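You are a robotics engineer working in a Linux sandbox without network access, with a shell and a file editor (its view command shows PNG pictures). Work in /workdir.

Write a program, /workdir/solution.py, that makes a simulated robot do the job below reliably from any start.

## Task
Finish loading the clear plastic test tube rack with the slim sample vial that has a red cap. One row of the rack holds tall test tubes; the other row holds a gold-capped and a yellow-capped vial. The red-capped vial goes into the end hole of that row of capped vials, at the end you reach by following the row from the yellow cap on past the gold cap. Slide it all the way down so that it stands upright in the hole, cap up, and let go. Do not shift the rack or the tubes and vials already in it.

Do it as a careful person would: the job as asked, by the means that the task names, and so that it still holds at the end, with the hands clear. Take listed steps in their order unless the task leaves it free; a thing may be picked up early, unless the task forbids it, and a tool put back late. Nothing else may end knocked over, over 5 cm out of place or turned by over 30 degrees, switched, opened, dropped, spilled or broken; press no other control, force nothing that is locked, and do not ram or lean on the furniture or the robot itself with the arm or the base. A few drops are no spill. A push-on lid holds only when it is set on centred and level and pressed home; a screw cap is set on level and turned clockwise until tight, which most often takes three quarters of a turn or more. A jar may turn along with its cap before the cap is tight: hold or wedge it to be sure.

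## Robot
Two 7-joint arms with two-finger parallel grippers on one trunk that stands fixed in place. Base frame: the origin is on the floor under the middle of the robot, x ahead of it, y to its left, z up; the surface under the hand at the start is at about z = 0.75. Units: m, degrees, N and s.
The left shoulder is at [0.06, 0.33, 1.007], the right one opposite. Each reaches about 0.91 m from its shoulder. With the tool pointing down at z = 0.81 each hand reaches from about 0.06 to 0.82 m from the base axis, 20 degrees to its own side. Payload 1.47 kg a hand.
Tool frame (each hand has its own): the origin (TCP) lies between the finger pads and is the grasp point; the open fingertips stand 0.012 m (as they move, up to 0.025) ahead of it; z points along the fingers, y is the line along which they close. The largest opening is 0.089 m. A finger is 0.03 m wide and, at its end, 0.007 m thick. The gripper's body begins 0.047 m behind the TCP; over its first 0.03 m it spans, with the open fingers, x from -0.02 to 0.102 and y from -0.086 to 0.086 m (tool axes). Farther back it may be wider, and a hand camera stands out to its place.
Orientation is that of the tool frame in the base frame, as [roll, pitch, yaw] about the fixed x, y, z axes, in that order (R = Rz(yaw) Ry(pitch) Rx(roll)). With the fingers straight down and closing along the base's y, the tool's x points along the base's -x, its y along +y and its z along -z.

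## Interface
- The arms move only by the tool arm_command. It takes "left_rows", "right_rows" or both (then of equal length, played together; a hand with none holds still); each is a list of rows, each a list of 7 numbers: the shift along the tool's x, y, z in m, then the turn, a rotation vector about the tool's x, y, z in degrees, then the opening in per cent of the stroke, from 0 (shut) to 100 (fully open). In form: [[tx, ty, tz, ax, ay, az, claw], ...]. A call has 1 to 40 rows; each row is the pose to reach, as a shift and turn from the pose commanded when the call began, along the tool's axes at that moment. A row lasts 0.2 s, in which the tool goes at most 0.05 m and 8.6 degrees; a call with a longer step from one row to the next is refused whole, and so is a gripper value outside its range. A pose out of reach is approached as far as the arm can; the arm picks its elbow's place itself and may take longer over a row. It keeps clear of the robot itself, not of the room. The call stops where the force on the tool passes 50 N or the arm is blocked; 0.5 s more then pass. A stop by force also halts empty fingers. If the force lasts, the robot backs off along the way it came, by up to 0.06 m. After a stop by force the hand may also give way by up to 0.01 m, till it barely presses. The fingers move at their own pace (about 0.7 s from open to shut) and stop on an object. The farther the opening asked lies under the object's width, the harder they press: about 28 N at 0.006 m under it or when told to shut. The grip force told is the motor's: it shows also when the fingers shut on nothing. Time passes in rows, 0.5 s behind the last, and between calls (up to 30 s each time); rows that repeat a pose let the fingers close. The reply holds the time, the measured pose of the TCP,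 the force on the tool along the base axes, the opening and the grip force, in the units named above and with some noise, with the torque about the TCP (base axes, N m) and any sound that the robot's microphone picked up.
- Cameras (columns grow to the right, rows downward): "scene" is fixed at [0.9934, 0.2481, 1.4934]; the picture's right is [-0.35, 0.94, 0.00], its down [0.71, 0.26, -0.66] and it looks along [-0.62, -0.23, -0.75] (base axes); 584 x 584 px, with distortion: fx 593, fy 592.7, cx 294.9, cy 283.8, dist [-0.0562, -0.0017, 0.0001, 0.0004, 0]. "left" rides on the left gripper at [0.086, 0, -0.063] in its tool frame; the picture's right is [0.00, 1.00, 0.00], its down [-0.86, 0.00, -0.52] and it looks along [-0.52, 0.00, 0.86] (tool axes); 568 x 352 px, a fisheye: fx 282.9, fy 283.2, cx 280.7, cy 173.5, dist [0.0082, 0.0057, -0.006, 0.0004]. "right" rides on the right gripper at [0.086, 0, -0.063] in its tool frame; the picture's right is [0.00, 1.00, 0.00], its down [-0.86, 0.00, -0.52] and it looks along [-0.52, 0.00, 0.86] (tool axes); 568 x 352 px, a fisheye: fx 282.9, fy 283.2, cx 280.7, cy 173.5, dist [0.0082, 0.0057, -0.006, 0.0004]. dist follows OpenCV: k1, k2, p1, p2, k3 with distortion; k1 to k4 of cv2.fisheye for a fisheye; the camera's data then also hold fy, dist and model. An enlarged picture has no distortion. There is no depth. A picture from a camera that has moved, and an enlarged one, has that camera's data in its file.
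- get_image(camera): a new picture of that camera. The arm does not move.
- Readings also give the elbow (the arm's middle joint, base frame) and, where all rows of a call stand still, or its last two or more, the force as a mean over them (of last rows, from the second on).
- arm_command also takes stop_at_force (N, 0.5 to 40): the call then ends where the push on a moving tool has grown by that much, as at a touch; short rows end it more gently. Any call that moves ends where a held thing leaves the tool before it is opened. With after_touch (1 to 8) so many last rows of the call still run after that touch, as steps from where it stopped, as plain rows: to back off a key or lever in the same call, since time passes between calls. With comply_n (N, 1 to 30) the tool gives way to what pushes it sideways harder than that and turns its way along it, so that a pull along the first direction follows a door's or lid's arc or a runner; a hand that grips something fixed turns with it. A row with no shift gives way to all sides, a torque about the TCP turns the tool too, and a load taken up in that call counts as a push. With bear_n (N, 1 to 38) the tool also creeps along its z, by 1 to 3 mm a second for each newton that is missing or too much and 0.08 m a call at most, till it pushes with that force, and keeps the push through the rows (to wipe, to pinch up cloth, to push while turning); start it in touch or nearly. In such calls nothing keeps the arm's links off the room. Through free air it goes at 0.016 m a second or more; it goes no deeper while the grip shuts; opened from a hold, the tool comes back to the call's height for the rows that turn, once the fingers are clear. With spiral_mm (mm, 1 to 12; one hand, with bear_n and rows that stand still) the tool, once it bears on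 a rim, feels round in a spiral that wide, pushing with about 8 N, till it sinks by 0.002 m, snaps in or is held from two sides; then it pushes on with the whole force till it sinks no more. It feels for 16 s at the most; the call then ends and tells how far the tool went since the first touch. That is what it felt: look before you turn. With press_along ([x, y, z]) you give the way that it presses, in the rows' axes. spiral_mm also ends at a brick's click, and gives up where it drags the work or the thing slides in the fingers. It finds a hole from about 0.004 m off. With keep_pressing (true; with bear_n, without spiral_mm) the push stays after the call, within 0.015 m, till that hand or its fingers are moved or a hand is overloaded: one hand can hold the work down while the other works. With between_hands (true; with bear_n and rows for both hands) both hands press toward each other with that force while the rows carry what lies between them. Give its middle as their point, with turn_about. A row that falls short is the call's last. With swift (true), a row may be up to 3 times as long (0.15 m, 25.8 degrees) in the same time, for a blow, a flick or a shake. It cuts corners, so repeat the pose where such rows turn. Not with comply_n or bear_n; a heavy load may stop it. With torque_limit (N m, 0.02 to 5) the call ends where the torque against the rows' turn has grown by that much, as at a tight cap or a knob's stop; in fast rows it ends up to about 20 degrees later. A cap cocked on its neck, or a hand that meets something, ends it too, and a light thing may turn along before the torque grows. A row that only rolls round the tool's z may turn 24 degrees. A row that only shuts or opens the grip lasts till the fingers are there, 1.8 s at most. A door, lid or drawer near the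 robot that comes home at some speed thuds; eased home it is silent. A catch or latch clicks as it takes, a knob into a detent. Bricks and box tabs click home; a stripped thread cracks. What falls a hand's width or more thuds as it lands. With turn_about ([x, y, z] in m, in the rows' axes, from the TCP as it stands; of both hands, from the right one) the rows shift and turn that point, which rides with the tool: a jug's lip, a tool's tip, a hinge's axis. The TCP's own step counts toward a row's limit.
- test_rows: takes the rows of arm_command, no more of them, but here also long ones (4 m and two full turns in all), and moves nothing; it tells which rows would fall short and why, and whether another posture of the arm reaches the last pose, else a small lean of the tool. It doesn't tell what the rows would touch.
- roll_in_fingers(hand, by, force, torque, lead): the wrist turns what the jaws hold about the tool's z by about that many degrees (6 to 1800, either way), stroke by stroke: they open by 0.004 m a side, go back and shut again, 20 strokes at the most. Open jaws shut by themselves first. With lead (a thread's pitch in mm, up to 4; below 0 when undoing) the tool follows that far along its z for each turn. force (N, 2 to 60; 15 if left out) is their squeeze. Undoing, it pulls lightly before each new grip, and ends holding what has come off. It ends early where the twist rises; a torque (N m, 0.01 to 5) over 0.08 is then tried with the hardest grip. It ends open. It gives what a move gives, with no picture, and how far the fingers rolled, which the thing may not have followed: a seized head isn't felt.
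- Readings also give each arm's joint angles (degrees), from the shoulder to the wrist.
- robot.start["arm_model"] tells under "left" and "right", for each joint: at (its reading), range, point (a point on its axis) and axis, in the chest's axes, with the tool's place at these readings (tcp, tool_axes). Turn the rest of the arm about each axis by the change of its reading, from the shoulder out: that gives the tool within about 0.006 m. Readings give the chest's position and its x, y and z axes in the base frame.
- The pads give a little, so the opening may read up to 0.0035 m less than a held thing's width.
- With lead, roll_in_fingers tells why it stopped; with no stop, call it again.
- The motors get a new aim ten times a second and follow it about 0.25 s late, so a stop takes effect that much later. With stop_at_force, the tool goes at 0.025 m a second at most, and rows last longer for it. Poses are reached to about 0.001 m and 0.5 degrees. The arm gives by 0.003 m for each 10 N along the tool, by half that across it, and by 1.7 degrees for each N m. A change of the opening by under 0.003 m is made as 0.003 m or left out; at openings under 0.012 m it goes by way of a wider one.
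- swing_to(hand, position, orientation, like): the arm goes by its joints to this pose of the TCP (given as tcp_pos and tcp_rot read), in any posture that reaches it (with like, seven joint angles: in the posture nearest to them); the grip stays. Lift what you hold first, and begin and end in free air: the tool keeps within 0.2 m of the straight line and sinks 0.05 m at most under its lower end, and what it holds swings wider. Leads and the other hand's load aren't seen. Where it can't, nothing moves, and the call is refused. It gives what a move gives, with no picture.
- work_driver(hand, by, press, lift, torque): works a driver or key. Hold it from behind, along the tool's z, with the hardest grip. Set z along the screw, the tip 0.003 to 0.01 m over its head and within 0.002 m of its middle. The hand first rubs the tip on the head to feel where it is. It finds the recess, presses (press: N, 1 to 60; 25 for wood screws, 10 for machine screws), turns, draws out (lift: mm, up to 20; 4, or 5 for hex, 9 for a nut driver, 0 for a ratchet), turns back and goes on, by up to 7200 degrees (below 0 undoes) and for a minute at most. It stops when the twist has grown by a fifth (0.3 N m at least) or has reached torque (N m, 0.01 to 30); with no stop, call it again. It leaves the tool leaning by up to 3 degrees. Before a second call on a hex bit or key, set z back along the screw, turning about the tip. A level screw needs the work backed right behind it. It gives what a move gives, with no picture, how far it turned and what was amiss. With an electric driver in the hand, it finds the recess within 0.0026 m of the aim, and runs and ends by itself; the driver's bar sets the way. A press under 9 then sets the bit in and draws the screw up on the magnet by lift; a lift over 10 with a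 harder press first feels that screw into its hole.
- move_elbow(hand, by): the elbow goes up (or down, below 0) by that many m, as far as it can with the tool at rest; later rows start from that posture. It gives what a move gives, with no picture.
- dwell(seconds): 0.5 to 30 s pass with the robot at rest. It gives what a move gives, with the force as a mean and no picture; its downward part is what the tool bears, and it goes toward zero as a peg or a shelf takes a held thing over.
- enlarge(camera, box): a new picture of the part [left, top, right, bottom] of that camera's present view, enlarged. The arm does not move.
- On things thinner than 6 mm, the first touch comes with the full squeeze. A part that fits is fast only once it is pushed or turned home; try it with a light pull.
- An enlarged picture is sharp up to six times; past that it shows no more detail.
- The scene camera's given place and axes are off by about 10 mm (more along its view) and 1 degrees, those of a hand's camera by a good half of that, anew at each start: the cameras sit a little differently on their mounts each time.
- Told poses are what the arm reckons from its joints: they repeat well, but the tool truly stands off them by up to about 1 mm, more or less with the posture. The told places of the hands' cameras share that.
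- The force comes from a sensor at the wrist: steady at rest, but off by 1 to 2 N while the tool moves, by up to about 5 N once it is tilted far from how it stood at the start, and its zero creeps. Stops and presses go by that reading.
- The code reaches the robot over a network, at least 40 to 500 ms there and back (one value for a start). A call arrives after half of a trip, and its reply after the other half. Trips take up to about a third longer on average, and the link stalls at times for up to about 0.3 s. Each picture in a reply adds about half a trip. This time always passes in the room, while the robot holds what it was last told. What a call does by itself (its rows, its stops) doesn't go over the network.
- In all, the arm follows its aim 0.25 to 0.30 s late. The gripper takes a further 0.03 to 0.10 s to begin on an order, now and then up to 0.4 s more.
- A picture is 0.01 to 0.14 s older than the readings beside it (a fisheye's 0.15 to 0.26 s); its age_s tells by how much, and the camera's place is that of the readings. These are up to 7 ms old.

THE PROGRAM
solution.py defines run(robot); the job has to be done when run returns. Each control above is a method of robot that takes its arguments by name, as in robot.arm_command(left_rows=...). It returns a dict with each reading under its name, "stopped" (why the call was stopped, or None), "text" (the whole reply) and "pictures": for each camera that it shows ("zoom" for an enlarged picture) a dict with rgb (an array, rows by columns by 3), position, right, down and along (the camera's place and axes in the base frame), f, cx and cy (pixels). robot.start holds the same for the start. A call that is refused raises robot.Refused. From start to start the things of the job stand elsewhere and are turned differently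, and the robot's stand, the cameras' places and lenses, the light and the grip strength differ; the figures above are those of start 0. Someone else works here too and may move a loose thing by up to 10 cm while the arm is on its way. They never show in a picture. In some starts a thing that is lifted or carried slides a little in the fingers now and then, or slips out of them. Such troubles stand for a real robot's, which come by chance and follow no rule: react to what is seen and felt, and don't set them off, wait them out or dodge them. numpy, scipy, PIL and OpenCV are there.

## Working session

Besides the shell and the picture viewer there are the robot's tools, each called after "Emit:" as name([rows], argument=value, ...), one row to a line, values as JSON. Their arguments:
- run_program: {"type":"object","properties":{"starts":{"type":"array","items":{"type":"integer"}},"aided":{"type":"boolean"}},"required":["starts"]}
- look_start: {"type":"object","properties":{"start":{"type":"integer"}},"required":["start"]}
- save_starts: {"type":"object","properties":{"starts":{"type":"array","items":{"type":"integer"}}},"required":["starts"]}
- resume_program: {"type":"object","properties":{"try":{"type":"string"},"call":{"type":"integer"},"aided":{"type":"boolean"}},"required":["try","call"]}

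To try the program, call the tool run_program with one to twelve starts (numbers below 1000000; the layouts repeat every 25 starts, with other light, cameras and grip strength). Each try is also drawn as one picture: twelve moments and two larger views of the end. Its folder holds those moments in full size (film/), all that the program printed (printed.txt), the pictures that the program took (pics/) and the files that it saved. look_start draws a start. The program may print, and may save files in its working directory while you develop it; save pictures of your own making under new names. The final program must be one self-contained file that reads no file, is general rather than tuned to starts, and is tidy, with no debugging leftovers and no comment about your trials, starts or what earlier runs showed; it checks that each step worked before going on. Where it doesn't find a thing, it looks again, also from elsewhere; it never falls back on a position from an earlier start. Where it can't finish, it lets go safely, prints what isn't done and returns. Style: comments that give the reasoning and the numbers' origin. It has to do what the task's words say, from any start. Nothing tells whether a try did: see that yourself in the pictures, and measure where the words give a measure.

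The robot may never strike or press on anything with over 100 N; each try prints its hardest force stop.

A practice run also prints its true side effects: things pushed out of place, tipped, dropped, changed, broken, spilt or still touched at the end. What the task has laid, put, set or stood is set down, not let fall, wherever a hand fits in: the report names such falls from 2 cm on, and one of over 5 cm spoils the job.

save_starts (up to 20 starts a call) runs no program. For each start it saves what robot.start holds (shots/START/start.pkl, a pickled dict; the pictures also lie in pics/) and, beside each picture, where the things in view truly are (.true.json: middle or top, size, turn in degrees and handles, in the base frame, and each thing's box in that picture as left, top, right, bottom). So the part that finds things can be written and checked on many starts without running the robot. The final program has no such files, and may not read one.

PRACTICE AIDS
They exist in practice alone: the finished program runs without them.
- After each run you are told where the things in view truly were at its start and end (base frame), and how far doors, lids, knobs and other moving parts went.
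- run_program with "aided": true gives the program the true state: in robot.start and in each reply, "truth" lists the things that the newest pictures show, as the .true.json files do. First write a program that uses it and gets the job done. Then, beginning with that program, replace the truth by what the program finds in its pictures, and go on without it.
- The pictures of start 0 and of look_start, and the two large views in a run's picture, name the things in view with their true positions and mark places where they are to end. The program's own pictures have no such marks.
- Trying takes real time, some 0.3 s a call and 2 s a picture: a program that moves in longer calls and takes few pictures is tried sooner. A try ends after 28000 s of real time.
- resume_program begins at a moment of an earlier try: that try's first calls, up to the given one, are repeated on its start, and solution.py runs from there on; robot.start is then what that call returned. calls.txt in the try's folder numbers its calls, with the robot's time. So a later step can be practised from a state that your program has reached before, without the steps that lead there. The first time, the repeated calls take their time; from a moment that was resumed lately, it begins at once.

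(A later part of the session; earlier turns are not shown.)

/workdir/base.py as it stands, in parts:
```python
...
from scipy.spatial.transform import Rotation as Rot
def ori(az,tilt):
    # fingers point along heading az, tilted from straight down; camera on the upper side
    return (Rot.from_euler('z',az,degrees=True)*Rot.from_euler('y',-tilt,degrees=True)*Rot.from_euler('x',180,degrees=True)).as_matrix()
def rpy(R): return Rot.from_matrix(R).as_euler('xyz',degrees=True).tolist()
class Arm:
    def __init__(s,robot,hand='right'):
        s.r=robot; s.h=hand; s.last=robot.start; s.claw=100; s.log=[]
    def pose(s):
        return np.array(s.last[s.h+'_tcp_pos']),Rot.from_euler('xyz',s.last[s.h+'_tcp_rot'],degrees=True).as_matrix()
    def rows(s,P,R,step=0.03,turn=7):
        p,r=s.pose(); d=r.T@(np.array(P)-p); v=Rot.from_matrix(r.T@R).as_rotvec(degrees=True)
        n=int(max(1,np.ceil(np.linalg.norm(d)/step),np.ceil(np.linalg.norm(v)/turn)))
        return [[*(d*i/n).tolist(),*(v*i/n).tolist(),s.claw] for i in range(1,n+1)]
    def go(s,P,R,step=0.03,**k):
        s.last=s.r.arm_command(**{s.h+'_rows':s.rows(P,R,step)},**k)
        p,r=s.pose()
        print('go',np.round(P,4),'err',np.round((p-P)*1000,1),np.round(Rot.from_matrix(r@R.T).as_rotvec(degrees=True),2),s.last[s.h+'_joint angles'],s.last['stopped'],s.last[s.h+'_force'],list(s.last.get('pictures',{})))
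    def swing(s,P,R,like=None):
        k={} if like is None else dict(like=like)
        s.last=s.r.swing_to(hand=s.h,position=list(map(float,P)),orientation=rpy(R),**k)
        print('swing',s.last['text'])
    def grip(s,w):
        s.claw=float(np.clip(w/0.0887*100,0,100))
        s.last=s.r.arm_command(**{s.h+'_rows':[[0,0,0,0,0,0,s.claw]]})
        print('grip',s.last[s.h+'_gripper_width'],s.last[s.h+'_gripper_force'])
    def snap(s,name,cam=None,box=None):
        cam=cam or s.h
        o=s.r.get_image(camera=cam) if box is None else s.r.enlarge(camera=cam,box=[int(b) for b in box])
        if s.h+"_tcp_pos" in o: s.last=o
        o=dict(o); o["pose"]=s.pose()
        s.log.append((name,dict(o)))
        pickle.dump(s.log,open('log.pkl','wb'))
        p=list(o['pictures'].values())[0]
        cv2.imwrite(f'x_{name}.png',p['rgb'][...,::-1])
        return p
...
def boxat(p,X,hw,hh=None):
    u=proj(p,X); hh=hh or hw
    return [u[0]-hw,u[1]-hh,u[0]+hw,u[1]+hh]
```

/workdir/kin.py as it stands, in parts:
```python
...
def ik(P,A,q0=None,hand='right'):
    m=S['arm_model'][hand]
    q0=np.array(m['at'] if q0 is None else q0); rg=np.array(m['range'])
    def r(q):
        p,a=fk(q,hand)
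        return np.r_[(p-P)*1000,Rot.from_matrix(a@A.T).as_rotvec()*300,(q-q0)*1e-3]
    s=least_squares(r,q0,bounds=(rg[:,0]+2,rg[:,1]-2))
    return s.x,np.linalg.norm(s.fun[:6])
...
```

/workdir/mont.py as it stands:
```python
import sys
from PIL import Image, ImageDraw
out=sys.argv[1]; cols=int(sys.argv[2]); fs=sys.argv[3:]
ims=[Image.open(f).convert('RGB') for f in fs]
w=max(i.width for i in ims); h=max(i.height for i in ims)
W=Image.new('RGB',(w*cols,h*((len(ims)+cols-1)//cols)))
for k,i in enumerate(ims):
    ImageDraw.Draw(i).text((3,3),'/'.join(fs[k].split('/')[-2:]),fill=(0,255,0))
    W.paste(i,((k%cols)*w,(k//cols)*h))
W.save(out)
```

View /workdir/pics/a.png

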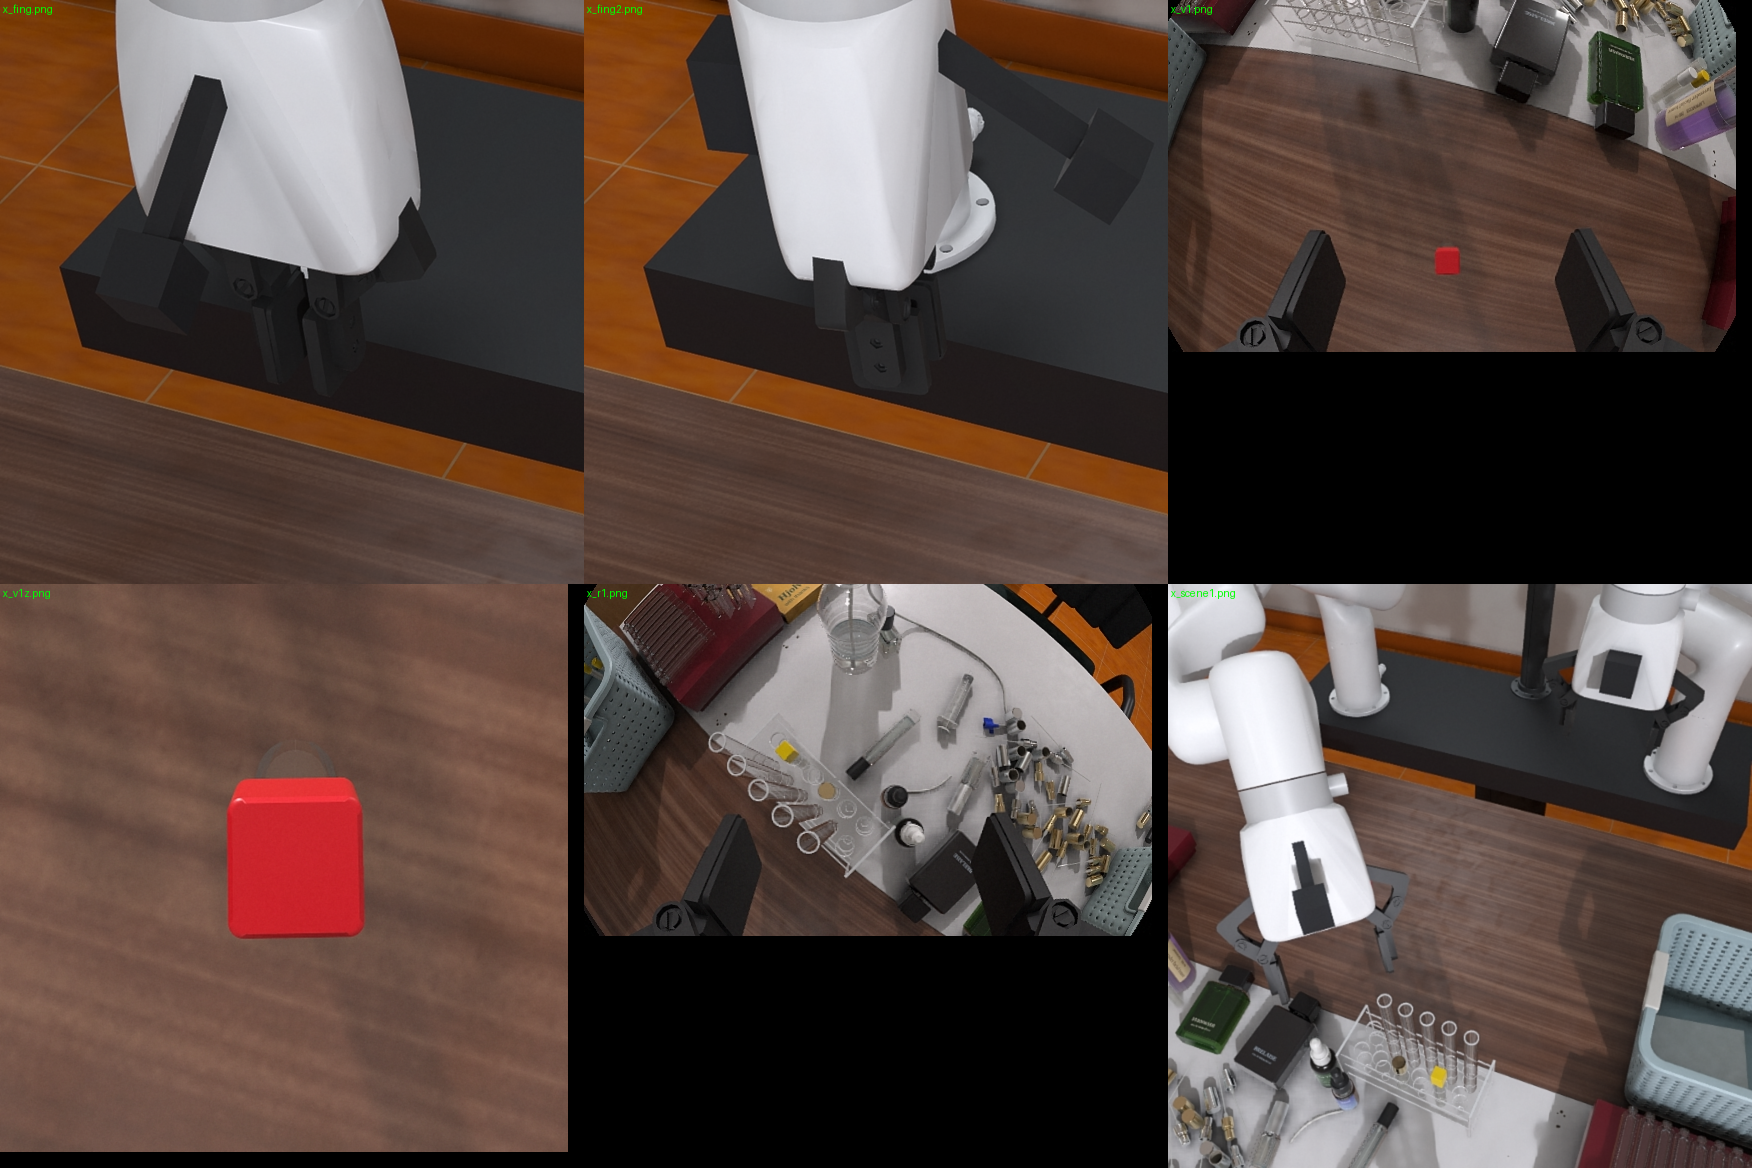

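View /workdir/pics/b.png

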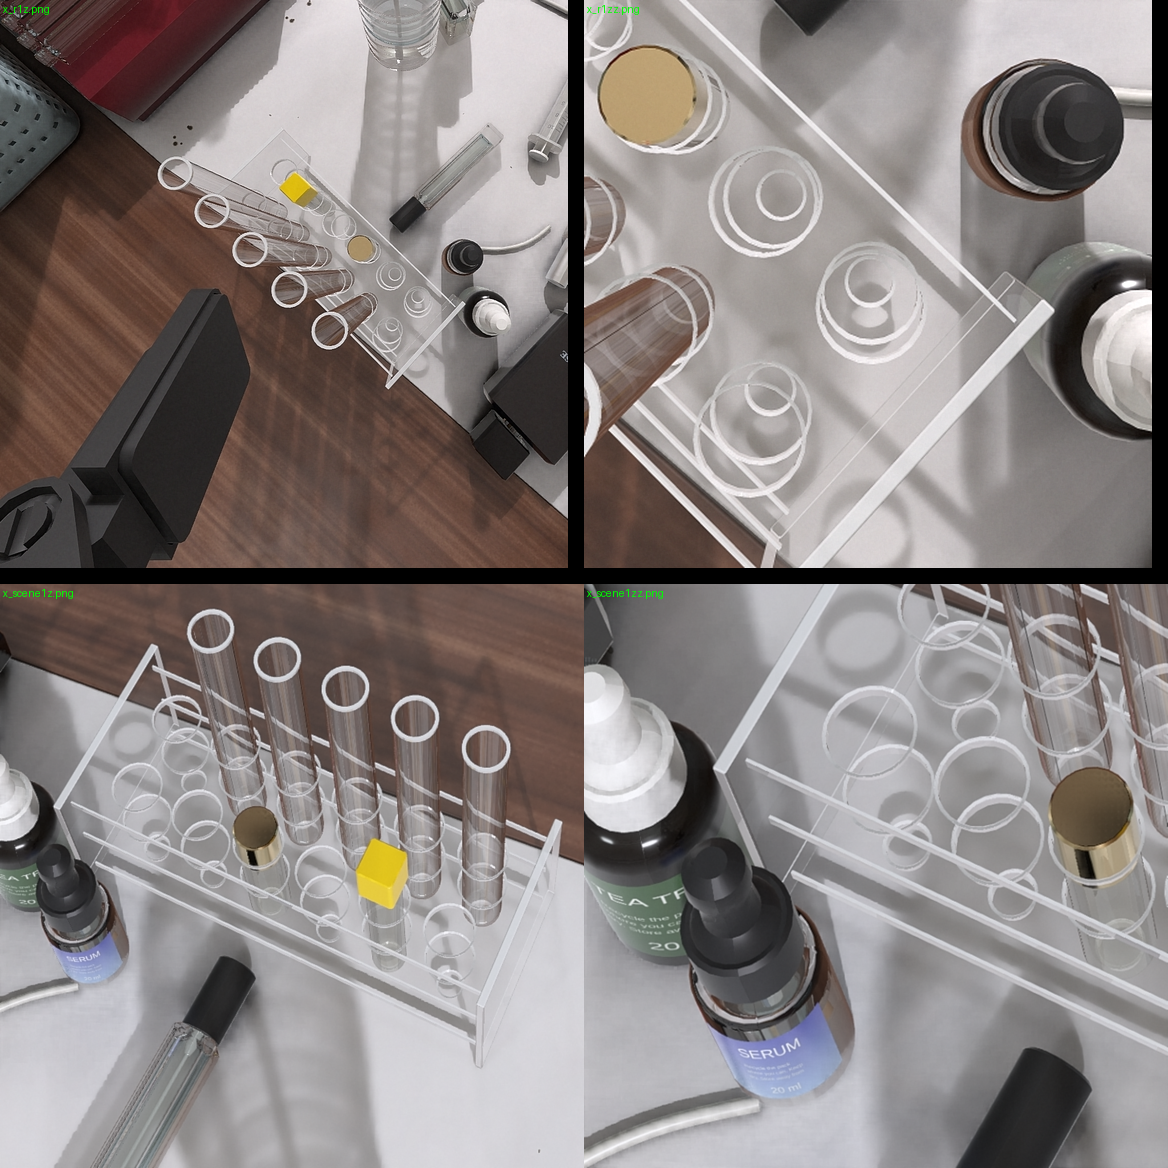

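```bash
cd /workdir; cp base.py solution.py; cat >> solution.py <<'E'
def run(robot):
    a=Arm(robot)
    T=robot.start['truth']
    H=np.array([t for t in T if 'hole' in t['name']][0]['top']); v=[t for t in T if 'red-capped' in t['name']][0]
    C=np.array(v['centre']); C[2]=0.831
    az=(v['yaw']-25+45)%90-45+25
    G=np.array([-0.002,0,0.015])
    sc=robot.start['pictures']['scene']
    R=ori(az,40)
    a.swing(C-R@G+[0,0,0.15],R,like=[0,0,30,130,0,15,0])
    a.grip(0.045)
    a.go(C-R@G+[0,0,0.04],R)
    p=a.snap('v0'); a.snap('v0z',box=boxat(p,C,47))
    a.go(C-R@G,R,step=0.01)
    p=a.snap('v1'); a.snap('v1z',box=boxat(p,C,47)); 
    a.grip(0)
    p=a.snap('v2'); B=boxat(p,C-[0,0,0.02],55); a.snap('v2z',box=B); a.snap('s2z','scene',boxat(sc,C,70))
    a.go(C-R@G+[0,0,0.1],R,step=0.02)
    a.snap('v3z',box=B)
    R=ori(40,40)
    K=H+[0,0,0.081]
    a.go(K-R@G+[-0.1,-0.1,0.17],R)
    a.snap('v4z',box=B)
    a.go(K-R@G+[0,0,0.17],R)
    a.snap('v5');a.snap('v5z',box=B)
    a.go(K-R@G+[0,0,0.075],R,step=0.02)
    a.go(K-R@G+[0,0,0.075],R,step=0.02)
    a.snap('v6');a.snap('v6z',box=B); a.snap('s6z','scene',boxat(sc,K,90))
    a.go(K-R@G+[0,0,0.04],R,step=0.005,stop_at_force=3)
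    a.snap('v7z',box=B)
    a.go(K-R@G+[0,0,0.005],R,step=0.005,stop_at_force=3)
    a.go(K-R@G+[0,0,-0.005],R,step=0.001,stop_at_force=2)
    print(a.last['text'])
    a.snap('v8');a.snap('v8z',box=B); a.snap('s8z','scene',boxat(sc,K,90))
    a.grip(0.024)
    a.snap('v9z',box=B); a.snap('s9z','scene',boxat(sc,K,90))
    p,r=a.pose()
    a.go(p-r[:,2]*0.05+[0,0,0.03],r,step=0.01)
    a.go(p-r[:,2]*0.1+[0,0,0.1],r)
    a.snap('s10z','scene',boxat(sc,K,90))
E
```

```text
(no output)
```

Emit:
run_program(starts=[0], aided=true)

```text
start 0: the program ran to its end; ended at 34 s after 37 calls; force stops 0; side effects: none; picture: runs/005_start0/film.png
truly, at the start (base frame, m): red-capped sample vial middle [0.569, -0.051, 0.789], turned -73.0 degrees; front left rack hole top [0.774, 0.04, 0.757], turned 86.0 degrees; square sample cap middle [0.569, -0.051, 0.831], turned -73.0 degrees; test tube middle [0.753, 0.167, 0.832], turned 90.0 degrees; test tube middle [0.752, 0.142, 0.832], turned 90.0 degrees; test tube middle [0.75, 0.117, 0.832], turned 90.0 degrees; large storage basket middle [0.626, 0.482, 0.83], turned 89.0 degrees; test tube middle [0.748, 0.092, 0.832], turned 90.0 degrees; white wiping cloth middle [0.625, 0.42, 0.754], its own corners [[0.688, 0.364, 0.754], [0.67, 0.492, 0.754], [0.561, 0.477, 0.754], [0.579, 0.348, 0.755]], 100% lying open; test tube middle [0.746, 0.067, 0.832], turned 90.0 degrees; square sample cap middle [0.781, 0.14, 0.842], turned 86.0 degrees; toner cap middle [0.751, -0.264, 0.918], turned 178.0 degrees; wide sample cap middle [0.777, 0.09, 0.82], turned 90.0 degrees
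truly, at the end (base frame, m): red-capped sample vial middle [0.774, 0.041, 0.796], turned -50.0 degrees; front left rack hole top [0.774, 0.04, 0.757], turned 86.0 degrees; square sample cap middle [0.774, 0.041, 0.838], turned -50.0 degrees; test tube middle [0.746, 0.067, 0.832], turned 90.0 degrees; dropper cap middle [0.797, 0.0, 0.806], turned 125.0 degrees; test tube middle [0.748, 0.092, 0.832], turned 90.0 degrees; test tube middle [0.75, 0.117, 0.832], turned 90.0 degrees; wide sample cap middle [0.777, 0.09, 0.82], turned 90.0 degrees; dropper cap middle [0.816, 0.035, 0.804], turned 120.0 degrees; square sample cap middle [0.781, 0.14, 0.842], turned 86.0 degrees; test tube middle [0.752, 0.142, 0.832], turned 90.0 degrees; dropper bottle middle [0.797, 0.0, 0.785], turned 125.0 degrees; test tube middle [0.753, 0.167, 0.832], turned 90.0 degrees; gold-capped sample vial middle [0.777, 0.09, 0.787], turned 90.0 degrees; flacon cap middle [0.733, -0.071, 0.764], turned 84.0 degrees; test tube rack middle [0.763, 0.104, 0.786], turned 86.0 degrees
.2, 103.8] None [-0.5, 0.4, 0.2] []
grip 0.0135 28.2
go [ 0.5612 -0.0534  0.9438] err [-0.5 -0.5 -0.7] [-0.15 -0.05  0.27] [-4.8, 5.8, 30.6, 129.8, -56.0, 9.4, 60.0] None [-0.6, 0.4, 0.2] []
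go [ 0.6678 -0.0652  1.0208] err [0.9 0.3 0.1] [ 0.36  0.17 -0.18] [-32.7, 25.1, 59.8, 107.3, -18.5, 21.8, -7.7] None [-0.7, 0.6, -0.2] []
go [0.7678 0.0348 1.0208] err [-0.2 -0.3  0.2] [-0.06  0.08 -0.1 ] [1.1, 48.1, 41.1, 64.9, -29.0, 37.1, -1.8] None [-0.8, 0.2, -0.2] []
go [0.7678 0.0348 0.9258] err [ 0.4  0.3 -0.2] [-0.01  0.13 -0.04] [1.5, 52.7, 36.5, 72.2, -31.7, 25.0, 0.4] None [-0.8, 0.2, 0.1] []
go [0.7678 0.0348 0.9258] err [-0.6 -0.4 -0.6] [-0.01  0.13  0.46] [1.1, 52.7, 36.9, 72.5, -31.6, 25.0, -0.3] None [-0.8, 0.2, 0.0] []
go [0.7678 0.0348 0.8908] err [-0.2  0.2 -0.2] [ 0.13 -0.28 -0.06] [1.5, 55.5, 35.5, 73.4, -35.2, 20.9, 2.6] None [-0.5, 0.2, -0.1] []
go [0.7678 0.0348 0.8558] err [ 0.7 -0.5  0.1] [-0.06  0.08 -0.  ] [2.6, 58.6, 33.5, 72.9, -35.8, 18.3, 2.8] None [-0.7, 0.3, -0.2] []
go [0.7678 0.0348 0.8458] err [0.6 0.4 4.5] [-0.01  0.13 -0.04] [3.0, 59.2, 33.1, 72.7, -35.9, 17.8, 2.9] stopped in row 10 (right hand): the force on the tool changed by as much as was asked; the commanded pose now lies on the row's line, as far along as the tool got [-0.5, 0.3, 1.0] []
t: 27.8
left_tcp_pos: [0.4114, 0.2113, 1.0536]
left_tcp_rot: [180.0, 0.0, 180.0]
left_force: [-0.1, -0.2, 0.2]
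left_ft_torque: [0.03, -0.02, 0.01]
left_gripper_width: 0.0887
left_gripper_force: 0.1
left_joint angles: [37.6, -22.0, -15.7, 123.6, -6.0, 77.8, -155.7]
left_elbow: [0.0189, 0.38, 1.2979]
right_tcp_pos: [0.7684, 0.0352, 0.8503]
right_tcp_rot: [-179.9, -39.9, 39.9]
right_force: [-0.5, 0.3, 1.0]
right_ft_torque: [-0.04, -0.04, -0.04]
right_gripper_width: 0.0135
right_gripper_force: 28.2
right_joint angles: [3.0, 59.2, 33.1, 72.7, -35.9, 17.8, 2.9]
right_elbow: [0.332, -0.2872, 1.119]
right joints allow a turn about the tool's z of: [220.0, -190.0]
chest position: [-0.0, -0.0, 1.007]
chest axes: [[1.0, 0.0, 0.0], [0.0, 1.0, 0.0], [0.0, 0.0, 1.0]]
stopped in row 10 (right hand): the force on the tool changed by as much as was asked; the commanded pose now lies on the row's line, as far along as the tool got
grip 0.024 0.1
go [0.7437 0.0146 0.9185] err [-1.1 -0.6 -0.8] [-0.   0.  -0.1] [-3.6, 47.2, 37.5, 84.0, -33.3, 19.6, 2.7] None [-0.6, 0.5, -0.3] []
go [ 0.7192 -0.006   1.0268] err [-0.2  0.4  1.6] [0. 0. 0.] [-11.8, 35.2, 46.5, 87.1, -25.4, 29.3, -1.7] None [-0.6, 0.4, 0.0] []
```

```bash
cd /workdir/runs/005_start0; grep -E "^go|^grip" printed.txt; python3 ../../mont.py ../../pics/a.png 3 x_v0z.png x_v1z.png x_v2z.png x_v3z.png x_v4z.png x_v5z.png;  python3 ../../mont.py ../../pics/b.png 3 x_v6z.png x_v7z.png x_v8z.png x_s2z.png x_s6z.png x_s8z.png
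```

```text
grip 0.0445 0.1
go [ 0.5612 -0.0534  0.8838] err [0.3 0.7 0. ] [ 0.06 -0.19 -0.2 ] [0.2, 14.8, 24.6, 125.6, -87.3, 9.4, 88.9] None [-0.2, 0.2, 0.0] []
go [ 0.5612 -0.0534  0.8438] err [ 0.3  0.3 -0.2] [-0.04 -0.12 -0.26] [1.6, 20.8, 23.7, 122.9, -103.4, 11.2, 103.8] None [-0.5, 0.4, 0.2] []
grip 0.0135 28.2
go [ 0.5612 -0.0534  0.9438] err [-0.5 -0.5 -0.7] [-0.15 -0.05  0.27] [-4.8, 5.8, 30.6, 129.8, -56.0, 9.4, 60.0] None [-0.6, 0.4, 0.2] []
go [ 0.6678 -0.0652  1.0208] err [0.9 0.3 0.1] [ 0.36  0.17 -0.18] [-32.7, 25.1, 59.8, 107.3, -18.5, 21.8, -7.7] None [-0.7, 0.6, -0.2] []
go [0.7678 0.0348 1.0208] err [-0.2 -0.3  0.2] [-0.06  0.08 -0.1 ] [1.1, 48.1, 41.1, 64.9, -29.0, 37.1, -1.8] None [-0.8, 0.2, -0.2] []
go [0.7678 0.0348 0.9258] err [ 0.4  0.3 -0.2] [-0.01  0.13 -0.04] [1.5, 52.7, 36.5, 72.2, -31.7, 25.0, 0.4] None [-0.8, 0.2, 0.1] []
go [0.7678 0.0348 0.9258] err [-0.6 -0.4 -0.6] [-0.01  0.13  0.46] [1.1, 52.7, 36.9, 72.5, -31.6, 25.0, -0.3] None [-0.8, 0.2, 0.0] []
go [0.7678 0.0348 0.8908] err [-0.2  0.2 -0.2] [ 0.13 -0.28 -0.06] [1.5, 55.5, 35.5, 73.4, -35.2, 20.9, 2.6] None [-0.5, 0.2, -0.1] []
go [0.7678 0.0348 0.8558] err [ 0.7 -0.5  0.1] [-0.06  0.08 -0.  ] [2.6, 58.6, 33.5, 72.9, -35.8, 18.3, 2.8] None [-0.7, 0.3, -0.2] []
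go [0.7678 0.0348 0.8458] err [0.6 0.4 4.5] [-0.01  0.13 -0.04] [3.0, 59.2, 33.1, 72.7, -35.9, 17.8, 2.9] stopped in row 10 (right hand): the force on the tool changed by as much as was asked; the commanded pose now lies on the row's line, as far along as the tool got [-0.5, 0.3, 1.0] []
grip 0.024 0.1
go [0.7437 0.0146 0.9185] err [-1.1 -0.6 -0.8] [-0.   0.  -0.1] [-3.6, 47.2, 37.5, 84.0, -33.3, 19.6, 2.7] None [-0.6, 0.5, -0.3] []
go [ 0.7192 -0.006   1.0268] err [-0.2  0.4  1.6] [0. 0. 0.] [-11.8, 35.2, 46.5, 87.1, -25.4, 29.3, -1.7] None [-0.6, 0.4, 0.0] []
```

View /workdir/pics/a.png

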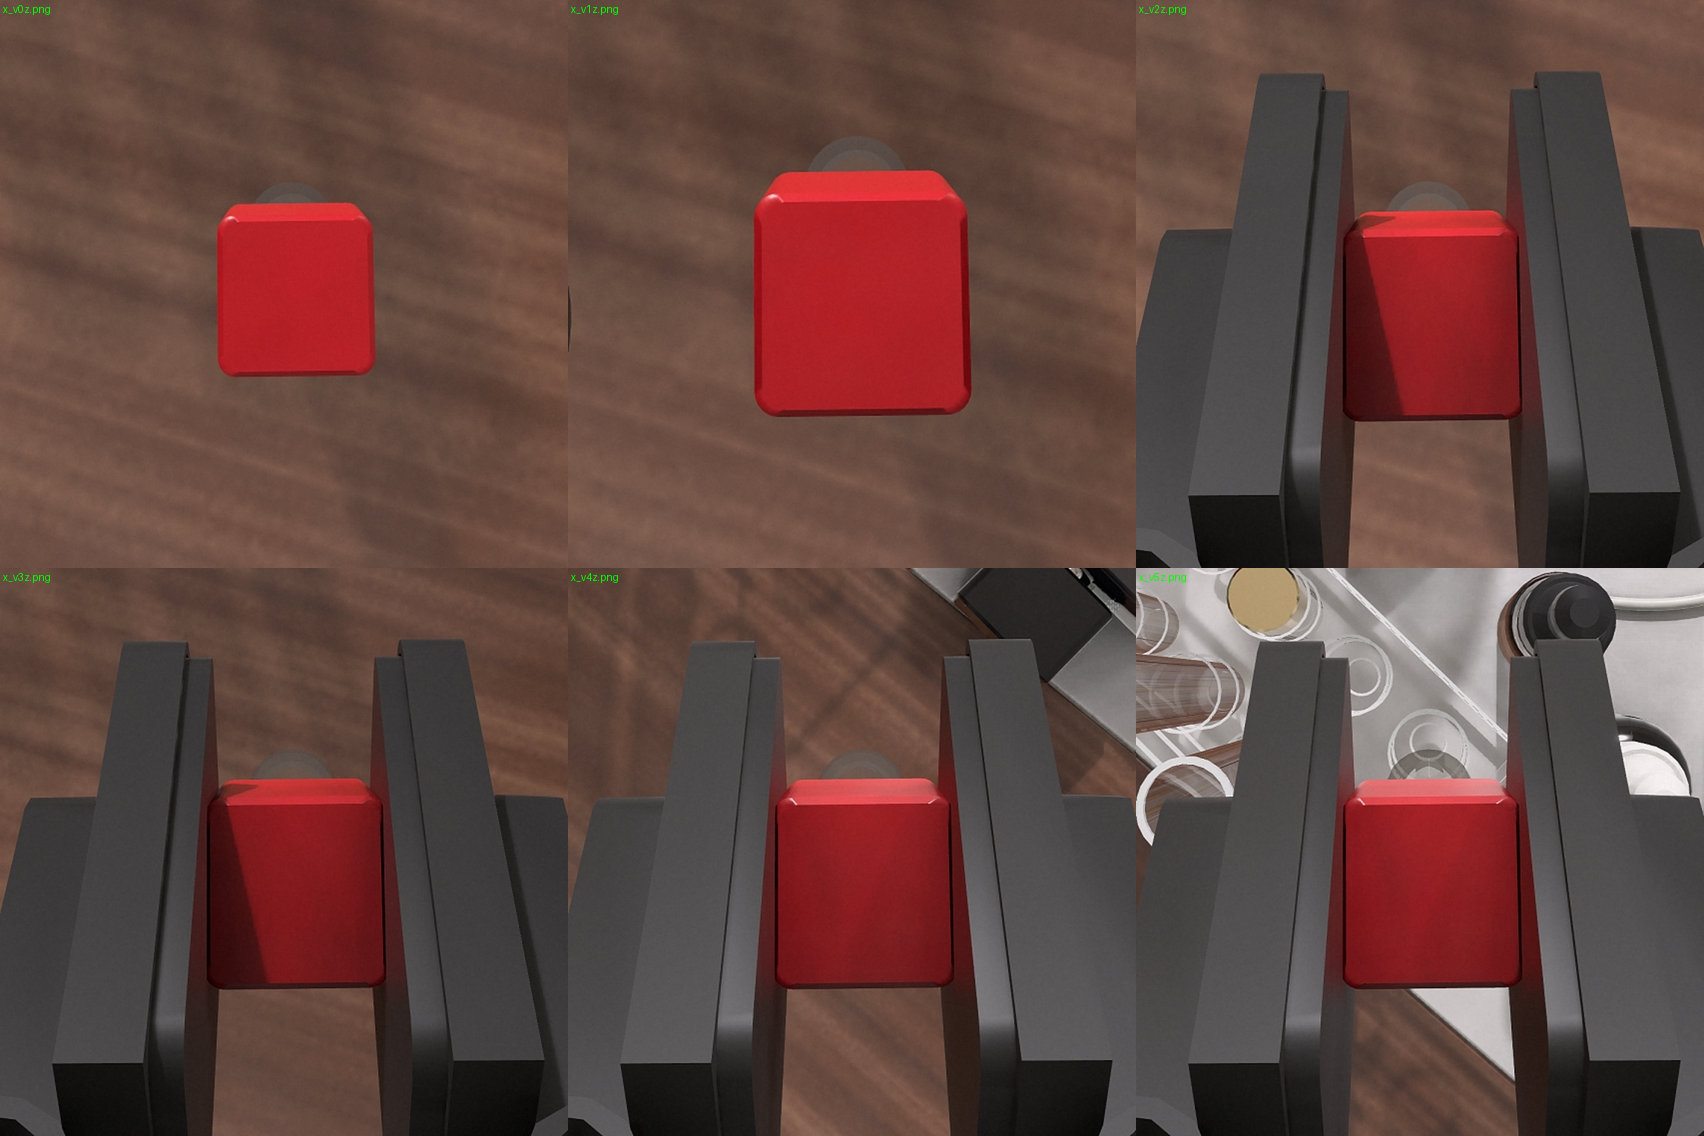

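View /workdir/pics/b.png

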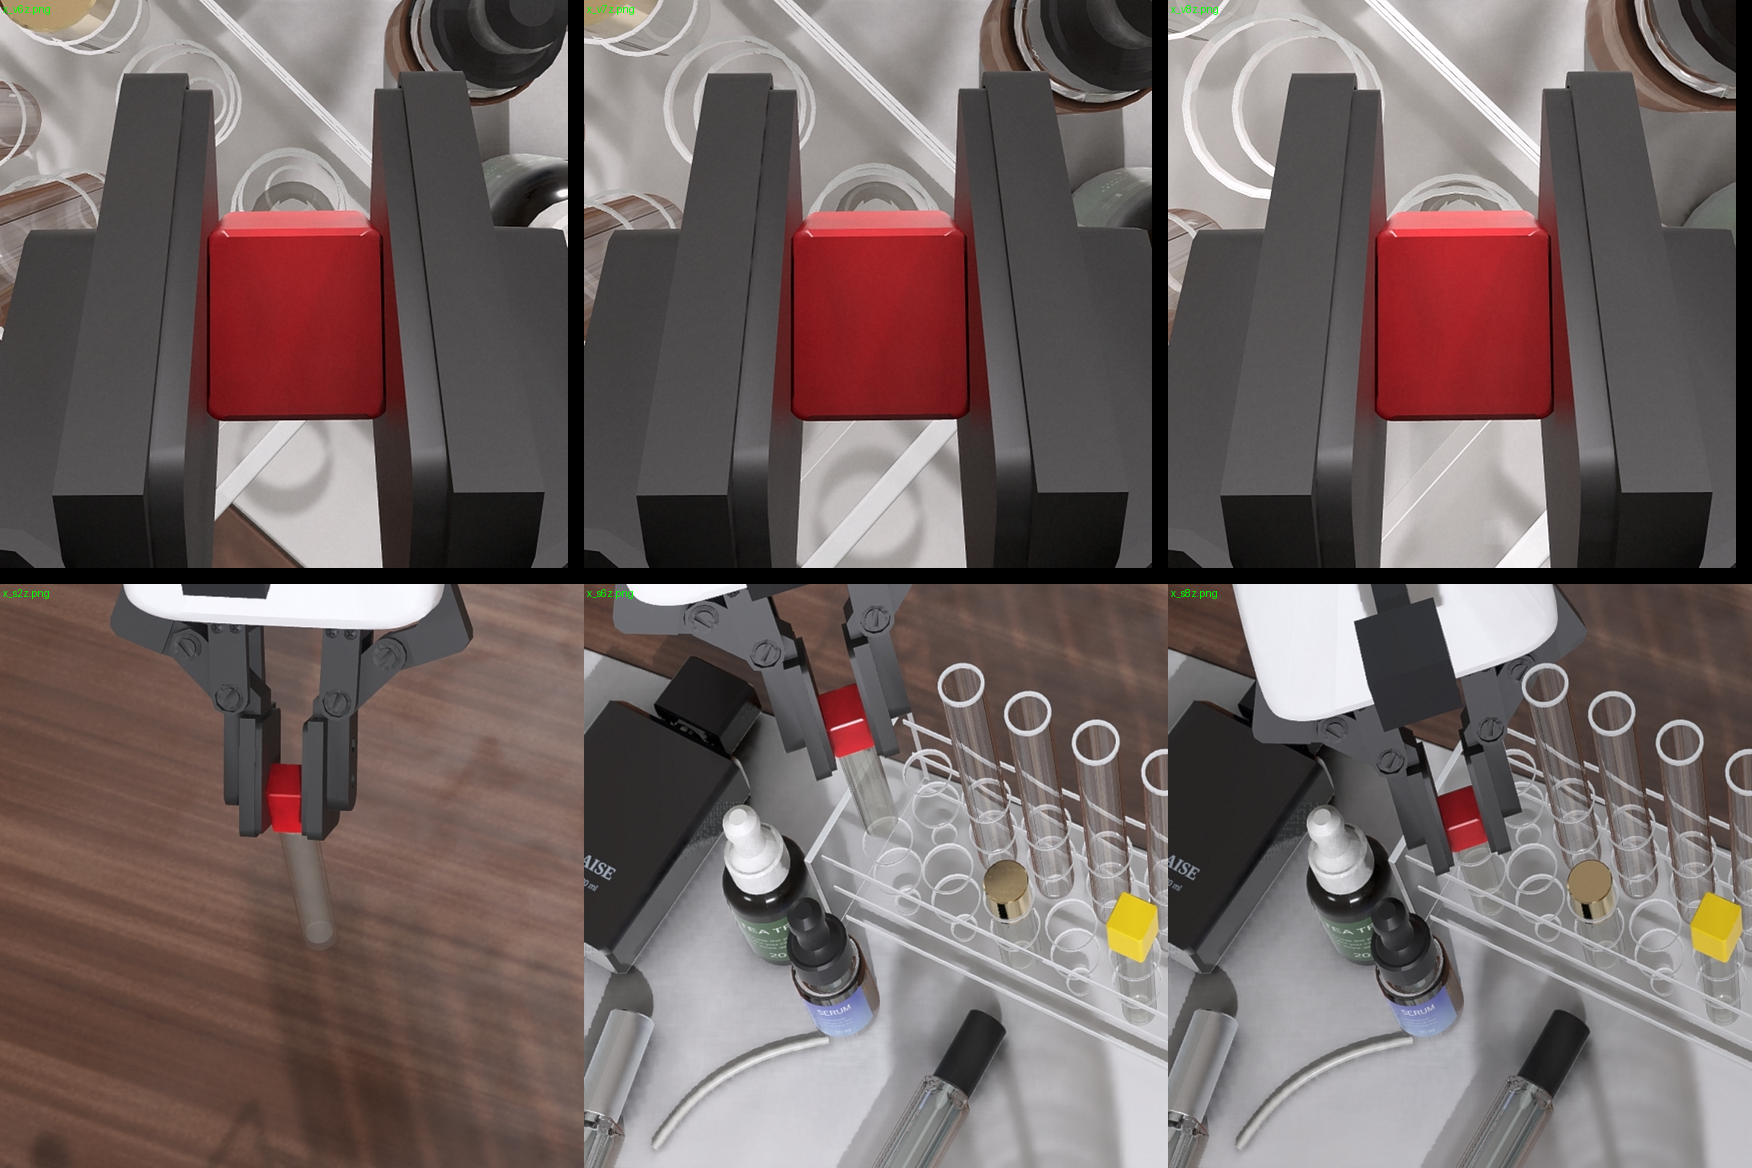

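```bash
cd /workdir; cat > k2.py <<'E'
from kin import *
from base import ori
np.set_printoptions(precision=0,suppress=True,linewidth=150)
q0=[0,50,35,70,-30,25,0]
for h in [(0.768,0.085),(0.718,-0.015)]:
  for z in (0.85,0.93,0.98,1.02,1.06):
    for tilt,az in ((40,35),(40,40),(40,45),(45,40)):
        q,e=ik(np.array([*h,z]),ori(az,tilt),q0); print(h,z,tilt,az,round(e,1),q)
for h in [(0.25,0.0),(0.32,0.0),(0.36,-0.1),(0.45,0.15),(0.67,0.0)]:
  for az in (-30,0,30,60,90,120):
    q,e=ik(np.array([*h,0.845]),ori(az,40),[0,0,30,130,0,15,0]); print(h,az,round(e,1),q)
E
python3 k2.py
```

```text
(0.768, 0.085) 0.85 40 35 0.0 [ 14.  62.  24.  64. -34.  20.  12.]
(0.768, 0.085) 0.85 40 40 0.0 [ 11.  63.  29.  63. -33.  21.   4.]
(0.768, 0.085) 0.85 40 45 0.0 [  9.  65.  34.  62. -32.  23.  -5.]
(0.768, 0.085) 0.85 45 40 0.0 [ 11.  62.  27.  68. -34.  12.   6.]
(0.768, 0.085) 0.93 40 35 0.0 [ 13.  55.  29.  62. -33.  28.  10.]
(0.768, 0.085) 0.93 40 40 0.0 [ 10.  57.  33.  62. -31.  29.   2.]
(0.768, 0.085) 0.93 40 45 0.0 [  8.  59.  37.  61. -29.  31.  -6.]
(0.768, 0.085) 0.93 45 40 0.0 [  9.  55.  32.  68. -32.  20.   4.]
(0.768, 0.085) 0.98 40 35 0.0 [ 13.  53.  31.  59. -31.  34.   9.]
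(0.768, 0.085) 0.98 40 40 0.0 [ 10.  54.  35.  58. -29.  35.   1.]
(0.768, 0.085) 0.98 40 45 0.0 [  8.  56.  39.  57. -28.  37.  -7.]
(0.768, 0.085) 0.98 45 40 0.0 [  8.  52.  35.  65. -31.  25.   3.]
(0.768, 0.085) 1.02 40 35 0.0 [ 13.  52.  33.  54. -30.  40.   7.]
(0.768, 0.085) 1.02 40 40 0.0 [ 11.  53.  36.  53. -28.  41.  -0.]
(0.768, 0.085) 1.02 40 45 0.0 [ 10.  55.  39.  51. -27.  43.  -8.]
(0.768, 0.085) 1.02 45 40 0.0 [  8.  51.  36.  62. -29.  31.   2.]
(0.768, 0.085) 1.06 40 35 0.0 [ 15.  53.  33.  46. -29.  47.   5.]
(0.768, 0.085) 1.06 40 40 0.0 [ 14.  54.  36.  45. -27.  48.  -2.]
(0.768, 0.085) 1.06 40 45 0.0 [ 13.  56.  39.  42. -25.  50.  -9.]
(0.768, 0.085) 1.06 45 40 0.0 [  9.  50.  37.  56. -28.  37.   0.]
(0.718, -0.015) 0.85 40 35 0.0 [  2.  44.  23.  96. -33.   5.  11.]
(0.718, -0.015) 0.85 40 40 0.0 [ -4.  47.  31.  95. -34.   7.   4.]
(0.718, -0.015) 0.85 40 45 0.0 [ -9.  50.  38.  94. -34.  10.  -4.]
(0.718, -0.015) 0.85 45 40 0.0 [ -3.  46.  28.  98. -34.  -2.   4.]
(0.718, -0.015) 0.93 40 35 0.0 [ -4.  37.  33.  95. -31.  14.   8.]
(0.718, -0.015) 0.93 40 40 0.0 [ -9.  40.  39.  95. -30.  16.   0.]
(0.718, -0.015) 0.93 40 45 0.0 [-14.  43.  45.  94. -29.  18.  -7.]
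(0.718, -0.015) 0.93 45 40 0.0 [-10.  40.  38.  98. -32.   8.   2.]
(0.718, -0.015) 0.98 40 35 0.0 [ -7.  34.  38.  93. -27.  21.   6.]
(0.718, -0.015) 0.98 40 40 0.0 [-12.  37.  43.  93. -26.  22.  -2.]
(0.718, -0.015) 0.98 40 45 0.0 [-15.  39.  48.  91. -25.  24.  -9.]
(0.718, -0.015) 0.98 45 40 0.0 [-14.  36.  44.  97. -28.  14.  -1.]
(0.718, -0.015) 1.02 40 35 0.0 [ -9.  32.  40.  90. -25.  26.   4.]
(0.718, -0.015) 1.02 40 40 0.0 [-13.  34.  46.  90. -23.  27.  -4.]
(0.718, -0.015) 1.02 40 45 0.0 [-16.  37.  50.  88. -23.  29. -10.]
(0.718, -0.015) 1.02 45 40 0.0 [-15.  34.  47.  94. -25.  19.  -3.]
(0.718, -0.015) 1.06 40 35 0.0 [ -9.  30.  42.  86. -22.  31.   2.]
(0.718, -0.015) 1.06 40 40 0.0 [-13.  32.  47.  86. -21.  33.  -5.]
(0.718, -0.015) 1.06 40 45 0.0 [-16.  35.  51.  84. -20.  35. -12.]
(0.718, -0.015) 1.06 45 40 0.0 [-16.  32.  49.  91. -22.  24.  -5.]
(0.25, 0.0) -30 0.0 [-17. -55.  95. 139.  21.  50.  89.]
(0.25, 0.0) 0 0.0 [ -3. -47.  89. 157.  19.  22.  69.]
(0.25, 0.0) 30 0.0 [ 20. -17.  41. 159. -94.  10. 124.]
(0.25, 0.0) 60 0.0 [ 19.  -9.  37. 174. -15. -29.  13.]
(0.25, 0.0) 90 0.0 [  17.  -17.   40.  160.   98.   30. -120.]
(0.25, 0.0) 120 0.0 [-56.  52.  89. 156. -30.  24. -61.]
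(0.32, 0.0) -30 0.0 [-30. -55.  97. 137.  22.  44.  81.]
(0.32, 0.0) 0 0.0 [-21. -44.  94. 154.  21.  14.  59.]
(0.32, 0.0) 30 0.0 [  19.   -6.   30.  151. -111.   11.  128.]
(0.32, 0.0) 60 0.0 [  4.   1.  35. 166. -29. -27.  10.]
(0.32, 0.0) 90 0.0 [-55.  37.  83. 158. -37.   0. -32.]
(0.32, 0.0) 120 0.0 [-52.  51.  84. 145. -21.  31. -72.]
(0.36, -0.1) -30 0.0 [-28. -49.  90. 153.  18.  30.  75.]
(0.36, -0.1) 0 0.0 [-20. -36.  83. 168.  18.  -1.  48.]
(0.36, -0.1) 30 0.0 [  5.  -9.  41. 175.  12. -27.   5.]
(0.36, -0.1) 60 0.0 [  -3.  -19.   43.  161.  107.   25. -118.]
(0.36, -0.1) 90 0.0 [   7.   -9.   17.  155.   72.   41. -127.]
(0.36, -0.1) 120 0.0 [-70.  53.  87. 144. -20.  44. -85.]
(0.45, 0.15) -30 0.0 [ 64.  39.  -1.  88. -45.  64. 118.]
(0.45, 0.15) 0 0.0 [ 49.  28.  11. 108. -67.  42. 109.]
(0.45, 0.15) 30 0.0 [ 29.  26.  22. 115. -89.  20.  98.]
(0.45, 0.15) 60 0.0 [ 29.  27.  21. 126.  -6. -10. -10.]
(0.45, 0.15) 90 0.0 [ -9.  45.  57. 118. -16.  10. -44.]
(0.45, 0.15) 120 0.0 [ -7.  53.  59. 101.  -5.  40. -80.]
(0.67, 0.0) -30 0.0 [ 49.  44. -16.  85. -39.  44.  96.]
(0.67, 0.0) 0 0.0 [ 63.  42. -37. 104.  -8.   8.  49.]
(0.67, 0.0) 30 0.0 [ 25.  35.   3. 109.  -4.  -4.   1.]
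(0.67, 0.0) 60 0.0 [-13.  47.  44. 103. -10.  11. -39.]
(0.67, 0.0) 90 0.0 [-16.  57.  50.  84.  -2.  40. -75.]
(0.67, 0.0) 120 0.0 [  2.  72.  43.  40.  -1.  82. -99.]
```

```bash
cd /workdir; python3 - <<'E'
s=open('base.py').read()
s=s.replace("def ori(az,tilt):","def ori(az,tilt,roll=0):").replace("Rot.from_euler('x',180,degrees=True)).as_matrix()","Rot.from_euler('x',180,degrees=True)*Rot.from_euler('z',roll,degrees=True)).as_matrix()")
s=s.replace("s.claw=100; s.log=[]","s.claw=100; s.log=[]; s.cmd=s.pose()")
s=s.replace("        p,r=s.pose(); d=r.T","        p,r=s.cmd; d=r.T")
s=s.replace("        p,r=s.pose()\n        print('go'","        p,r=s.pose(); s.cmd=(np.array(P),R) if not s.last['stopped'] else (p,r)\n        print('go'")
s=s.replace(",list(s.last.get('pictures',{})))",",s.last[s.h+'_gripper_width'],'t',s.last['t'],s.last['text'].split('1.0]]')[-1][:300])")
s=s.replace("        print('swing',s.last['text'])","        s.cmd=(np.array(P),R); print('swing',np.round(P,3),s.last[s.h+'_joint angles'],s.last['stopped'])")
s=s.replace("        cv2.imwrite(","""        for t in o.get('truth',[]):
            if 'red-capped' in t['name']:
                pp,rr=s.pose(); print('   ',name,'vial',t['centre'],t['yaw'],t['tilt'],'in tool',np.round(rr.T@(np.array(t['centre'])-pp)*1000,1))
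        cv2.imwrite(""")
s=s.replace("        pickle.dump(s.log,open('log.pkl','wb'))\n","")
open('base.py','w').write(s)
E
cp base.py solution.py; cat >> solution.py <<'E'
CAM=np.array([0.086,0,-0.063]); AX=np.array([-0.52,0,0.86])
def run(robot):
    a=Arm(robot)
    try: body(robot,a)
    finally: pickle.dump(a.log,open('log.pkl','wb'))
def body(robot,a):
    T=robot.start['truth']
    H=np.array([t for t in T if 'hole' in t['name']][0]['top']); v=[t for t in T if 'red-capped' in t['name']][0]
    l=Arm(robot,'left'); l.go([0.36,0.40,1.10],l.cmd[1],step=0.045)
    sc=robot.start['pictures']['scene']
    M=H+[-0.01,0.06,0.12]
    a.snap('s0z','scene',boxat(sc,M,100))
    first=True
    for k,(az,ti,ro) in enumerate([(25,35,60),(40,40,0),(45,35,-60)]):
        R=ori(az,ti,ro); d=R@AX; P=M-d*(1.10-M[2])/-d[2]-R@CAM
        if first: a.swing(P,R,like=[0,45,35,75,-25,35,ro]); first=False
        else: a.go(P,R,step=0.045)
        if k==0: p0=a.snap('c0w')
        a.snap(f'c{k}',box=[284-100,176-100,284+100,176+100])
    C=np.array(v['centre']); C[2]=0.831
    az=(v['yaw']-25+45)%90-45+25
    G=np.array([-0.003,0,0.015])
    R=ori(az,40)
    a.go(C-R@G+[0,0,0.15],R,step=0.045)
    a.grip(0.05)
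    for it in range(3):
        a.snap(f'v0_{it}')
        v=[t for t in a.last['truth'] if 'red-capped' in t['name']][0]
        C=np.array(v['centre']); C[2]=0.831;  az=(v['yaw']-25+45)%90-45+25; R=ori(az,40)
        a.go(C-R@G+[0,0,0.05],R)
        p=a.snap(f'v1_{it}')
        v2=[t for t in a.last['truth'] if 'red-capped' in t['name']][0]
        if v2['centre']==v['centre']: break
        a.go(C-R@G+[0,0,0.15],R)
    a.snap('v1z',box=boxat(p,C,47))
    a.go(C-R@G,R,step=0.01)
    B=[281-55,255-55,281+55,255+55]
    a.snap('v2z',box=B)
    a.grip(0)
    a.snap('v3z',box=B)
    a.go(C-R@G+[0,0,0.04],R,step=0.02)
    a.snap('v4z',box=B)
    R=ori(40,40)
    K=H+[0,0,0.081]
    a.go(K-R@G+[-0.1,-0.085,0.10],R)
    a.snap('v5z',box=B)
    a.go(K-R@G+[0,0,0.10],R,step=0.02)
    a.go(K-R@G+[0,0,0.07],R,step=0.02)
    a.snap('v6z',box=B); a.snap('v6w',box=[281-130,220-130,281+130,220+130])
    if a.last['right_gripper_width']<0.01: a.snap('lost','scene'); return
    a.go(K-R@G+[0,0,0.005],R,step=0.005,stop_at_force=2)
    if not a.last['stopped']: a.go(K-R@G+[0,0,-0.005],R,step=0.001,stop_at_force=2)
    a.snap('v8z',box=B)
    a.grip(0.024)
    p,r=a.pose()
    a.go(p-r[:,2]*0.05+[0,0,0.03],r,step=0.01)
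    a.go(p+[0,0,0.13],r)
    a.snap('v9',box=[281-100,220-100,281+100,220+100])
E
```

```text
(no output)
```

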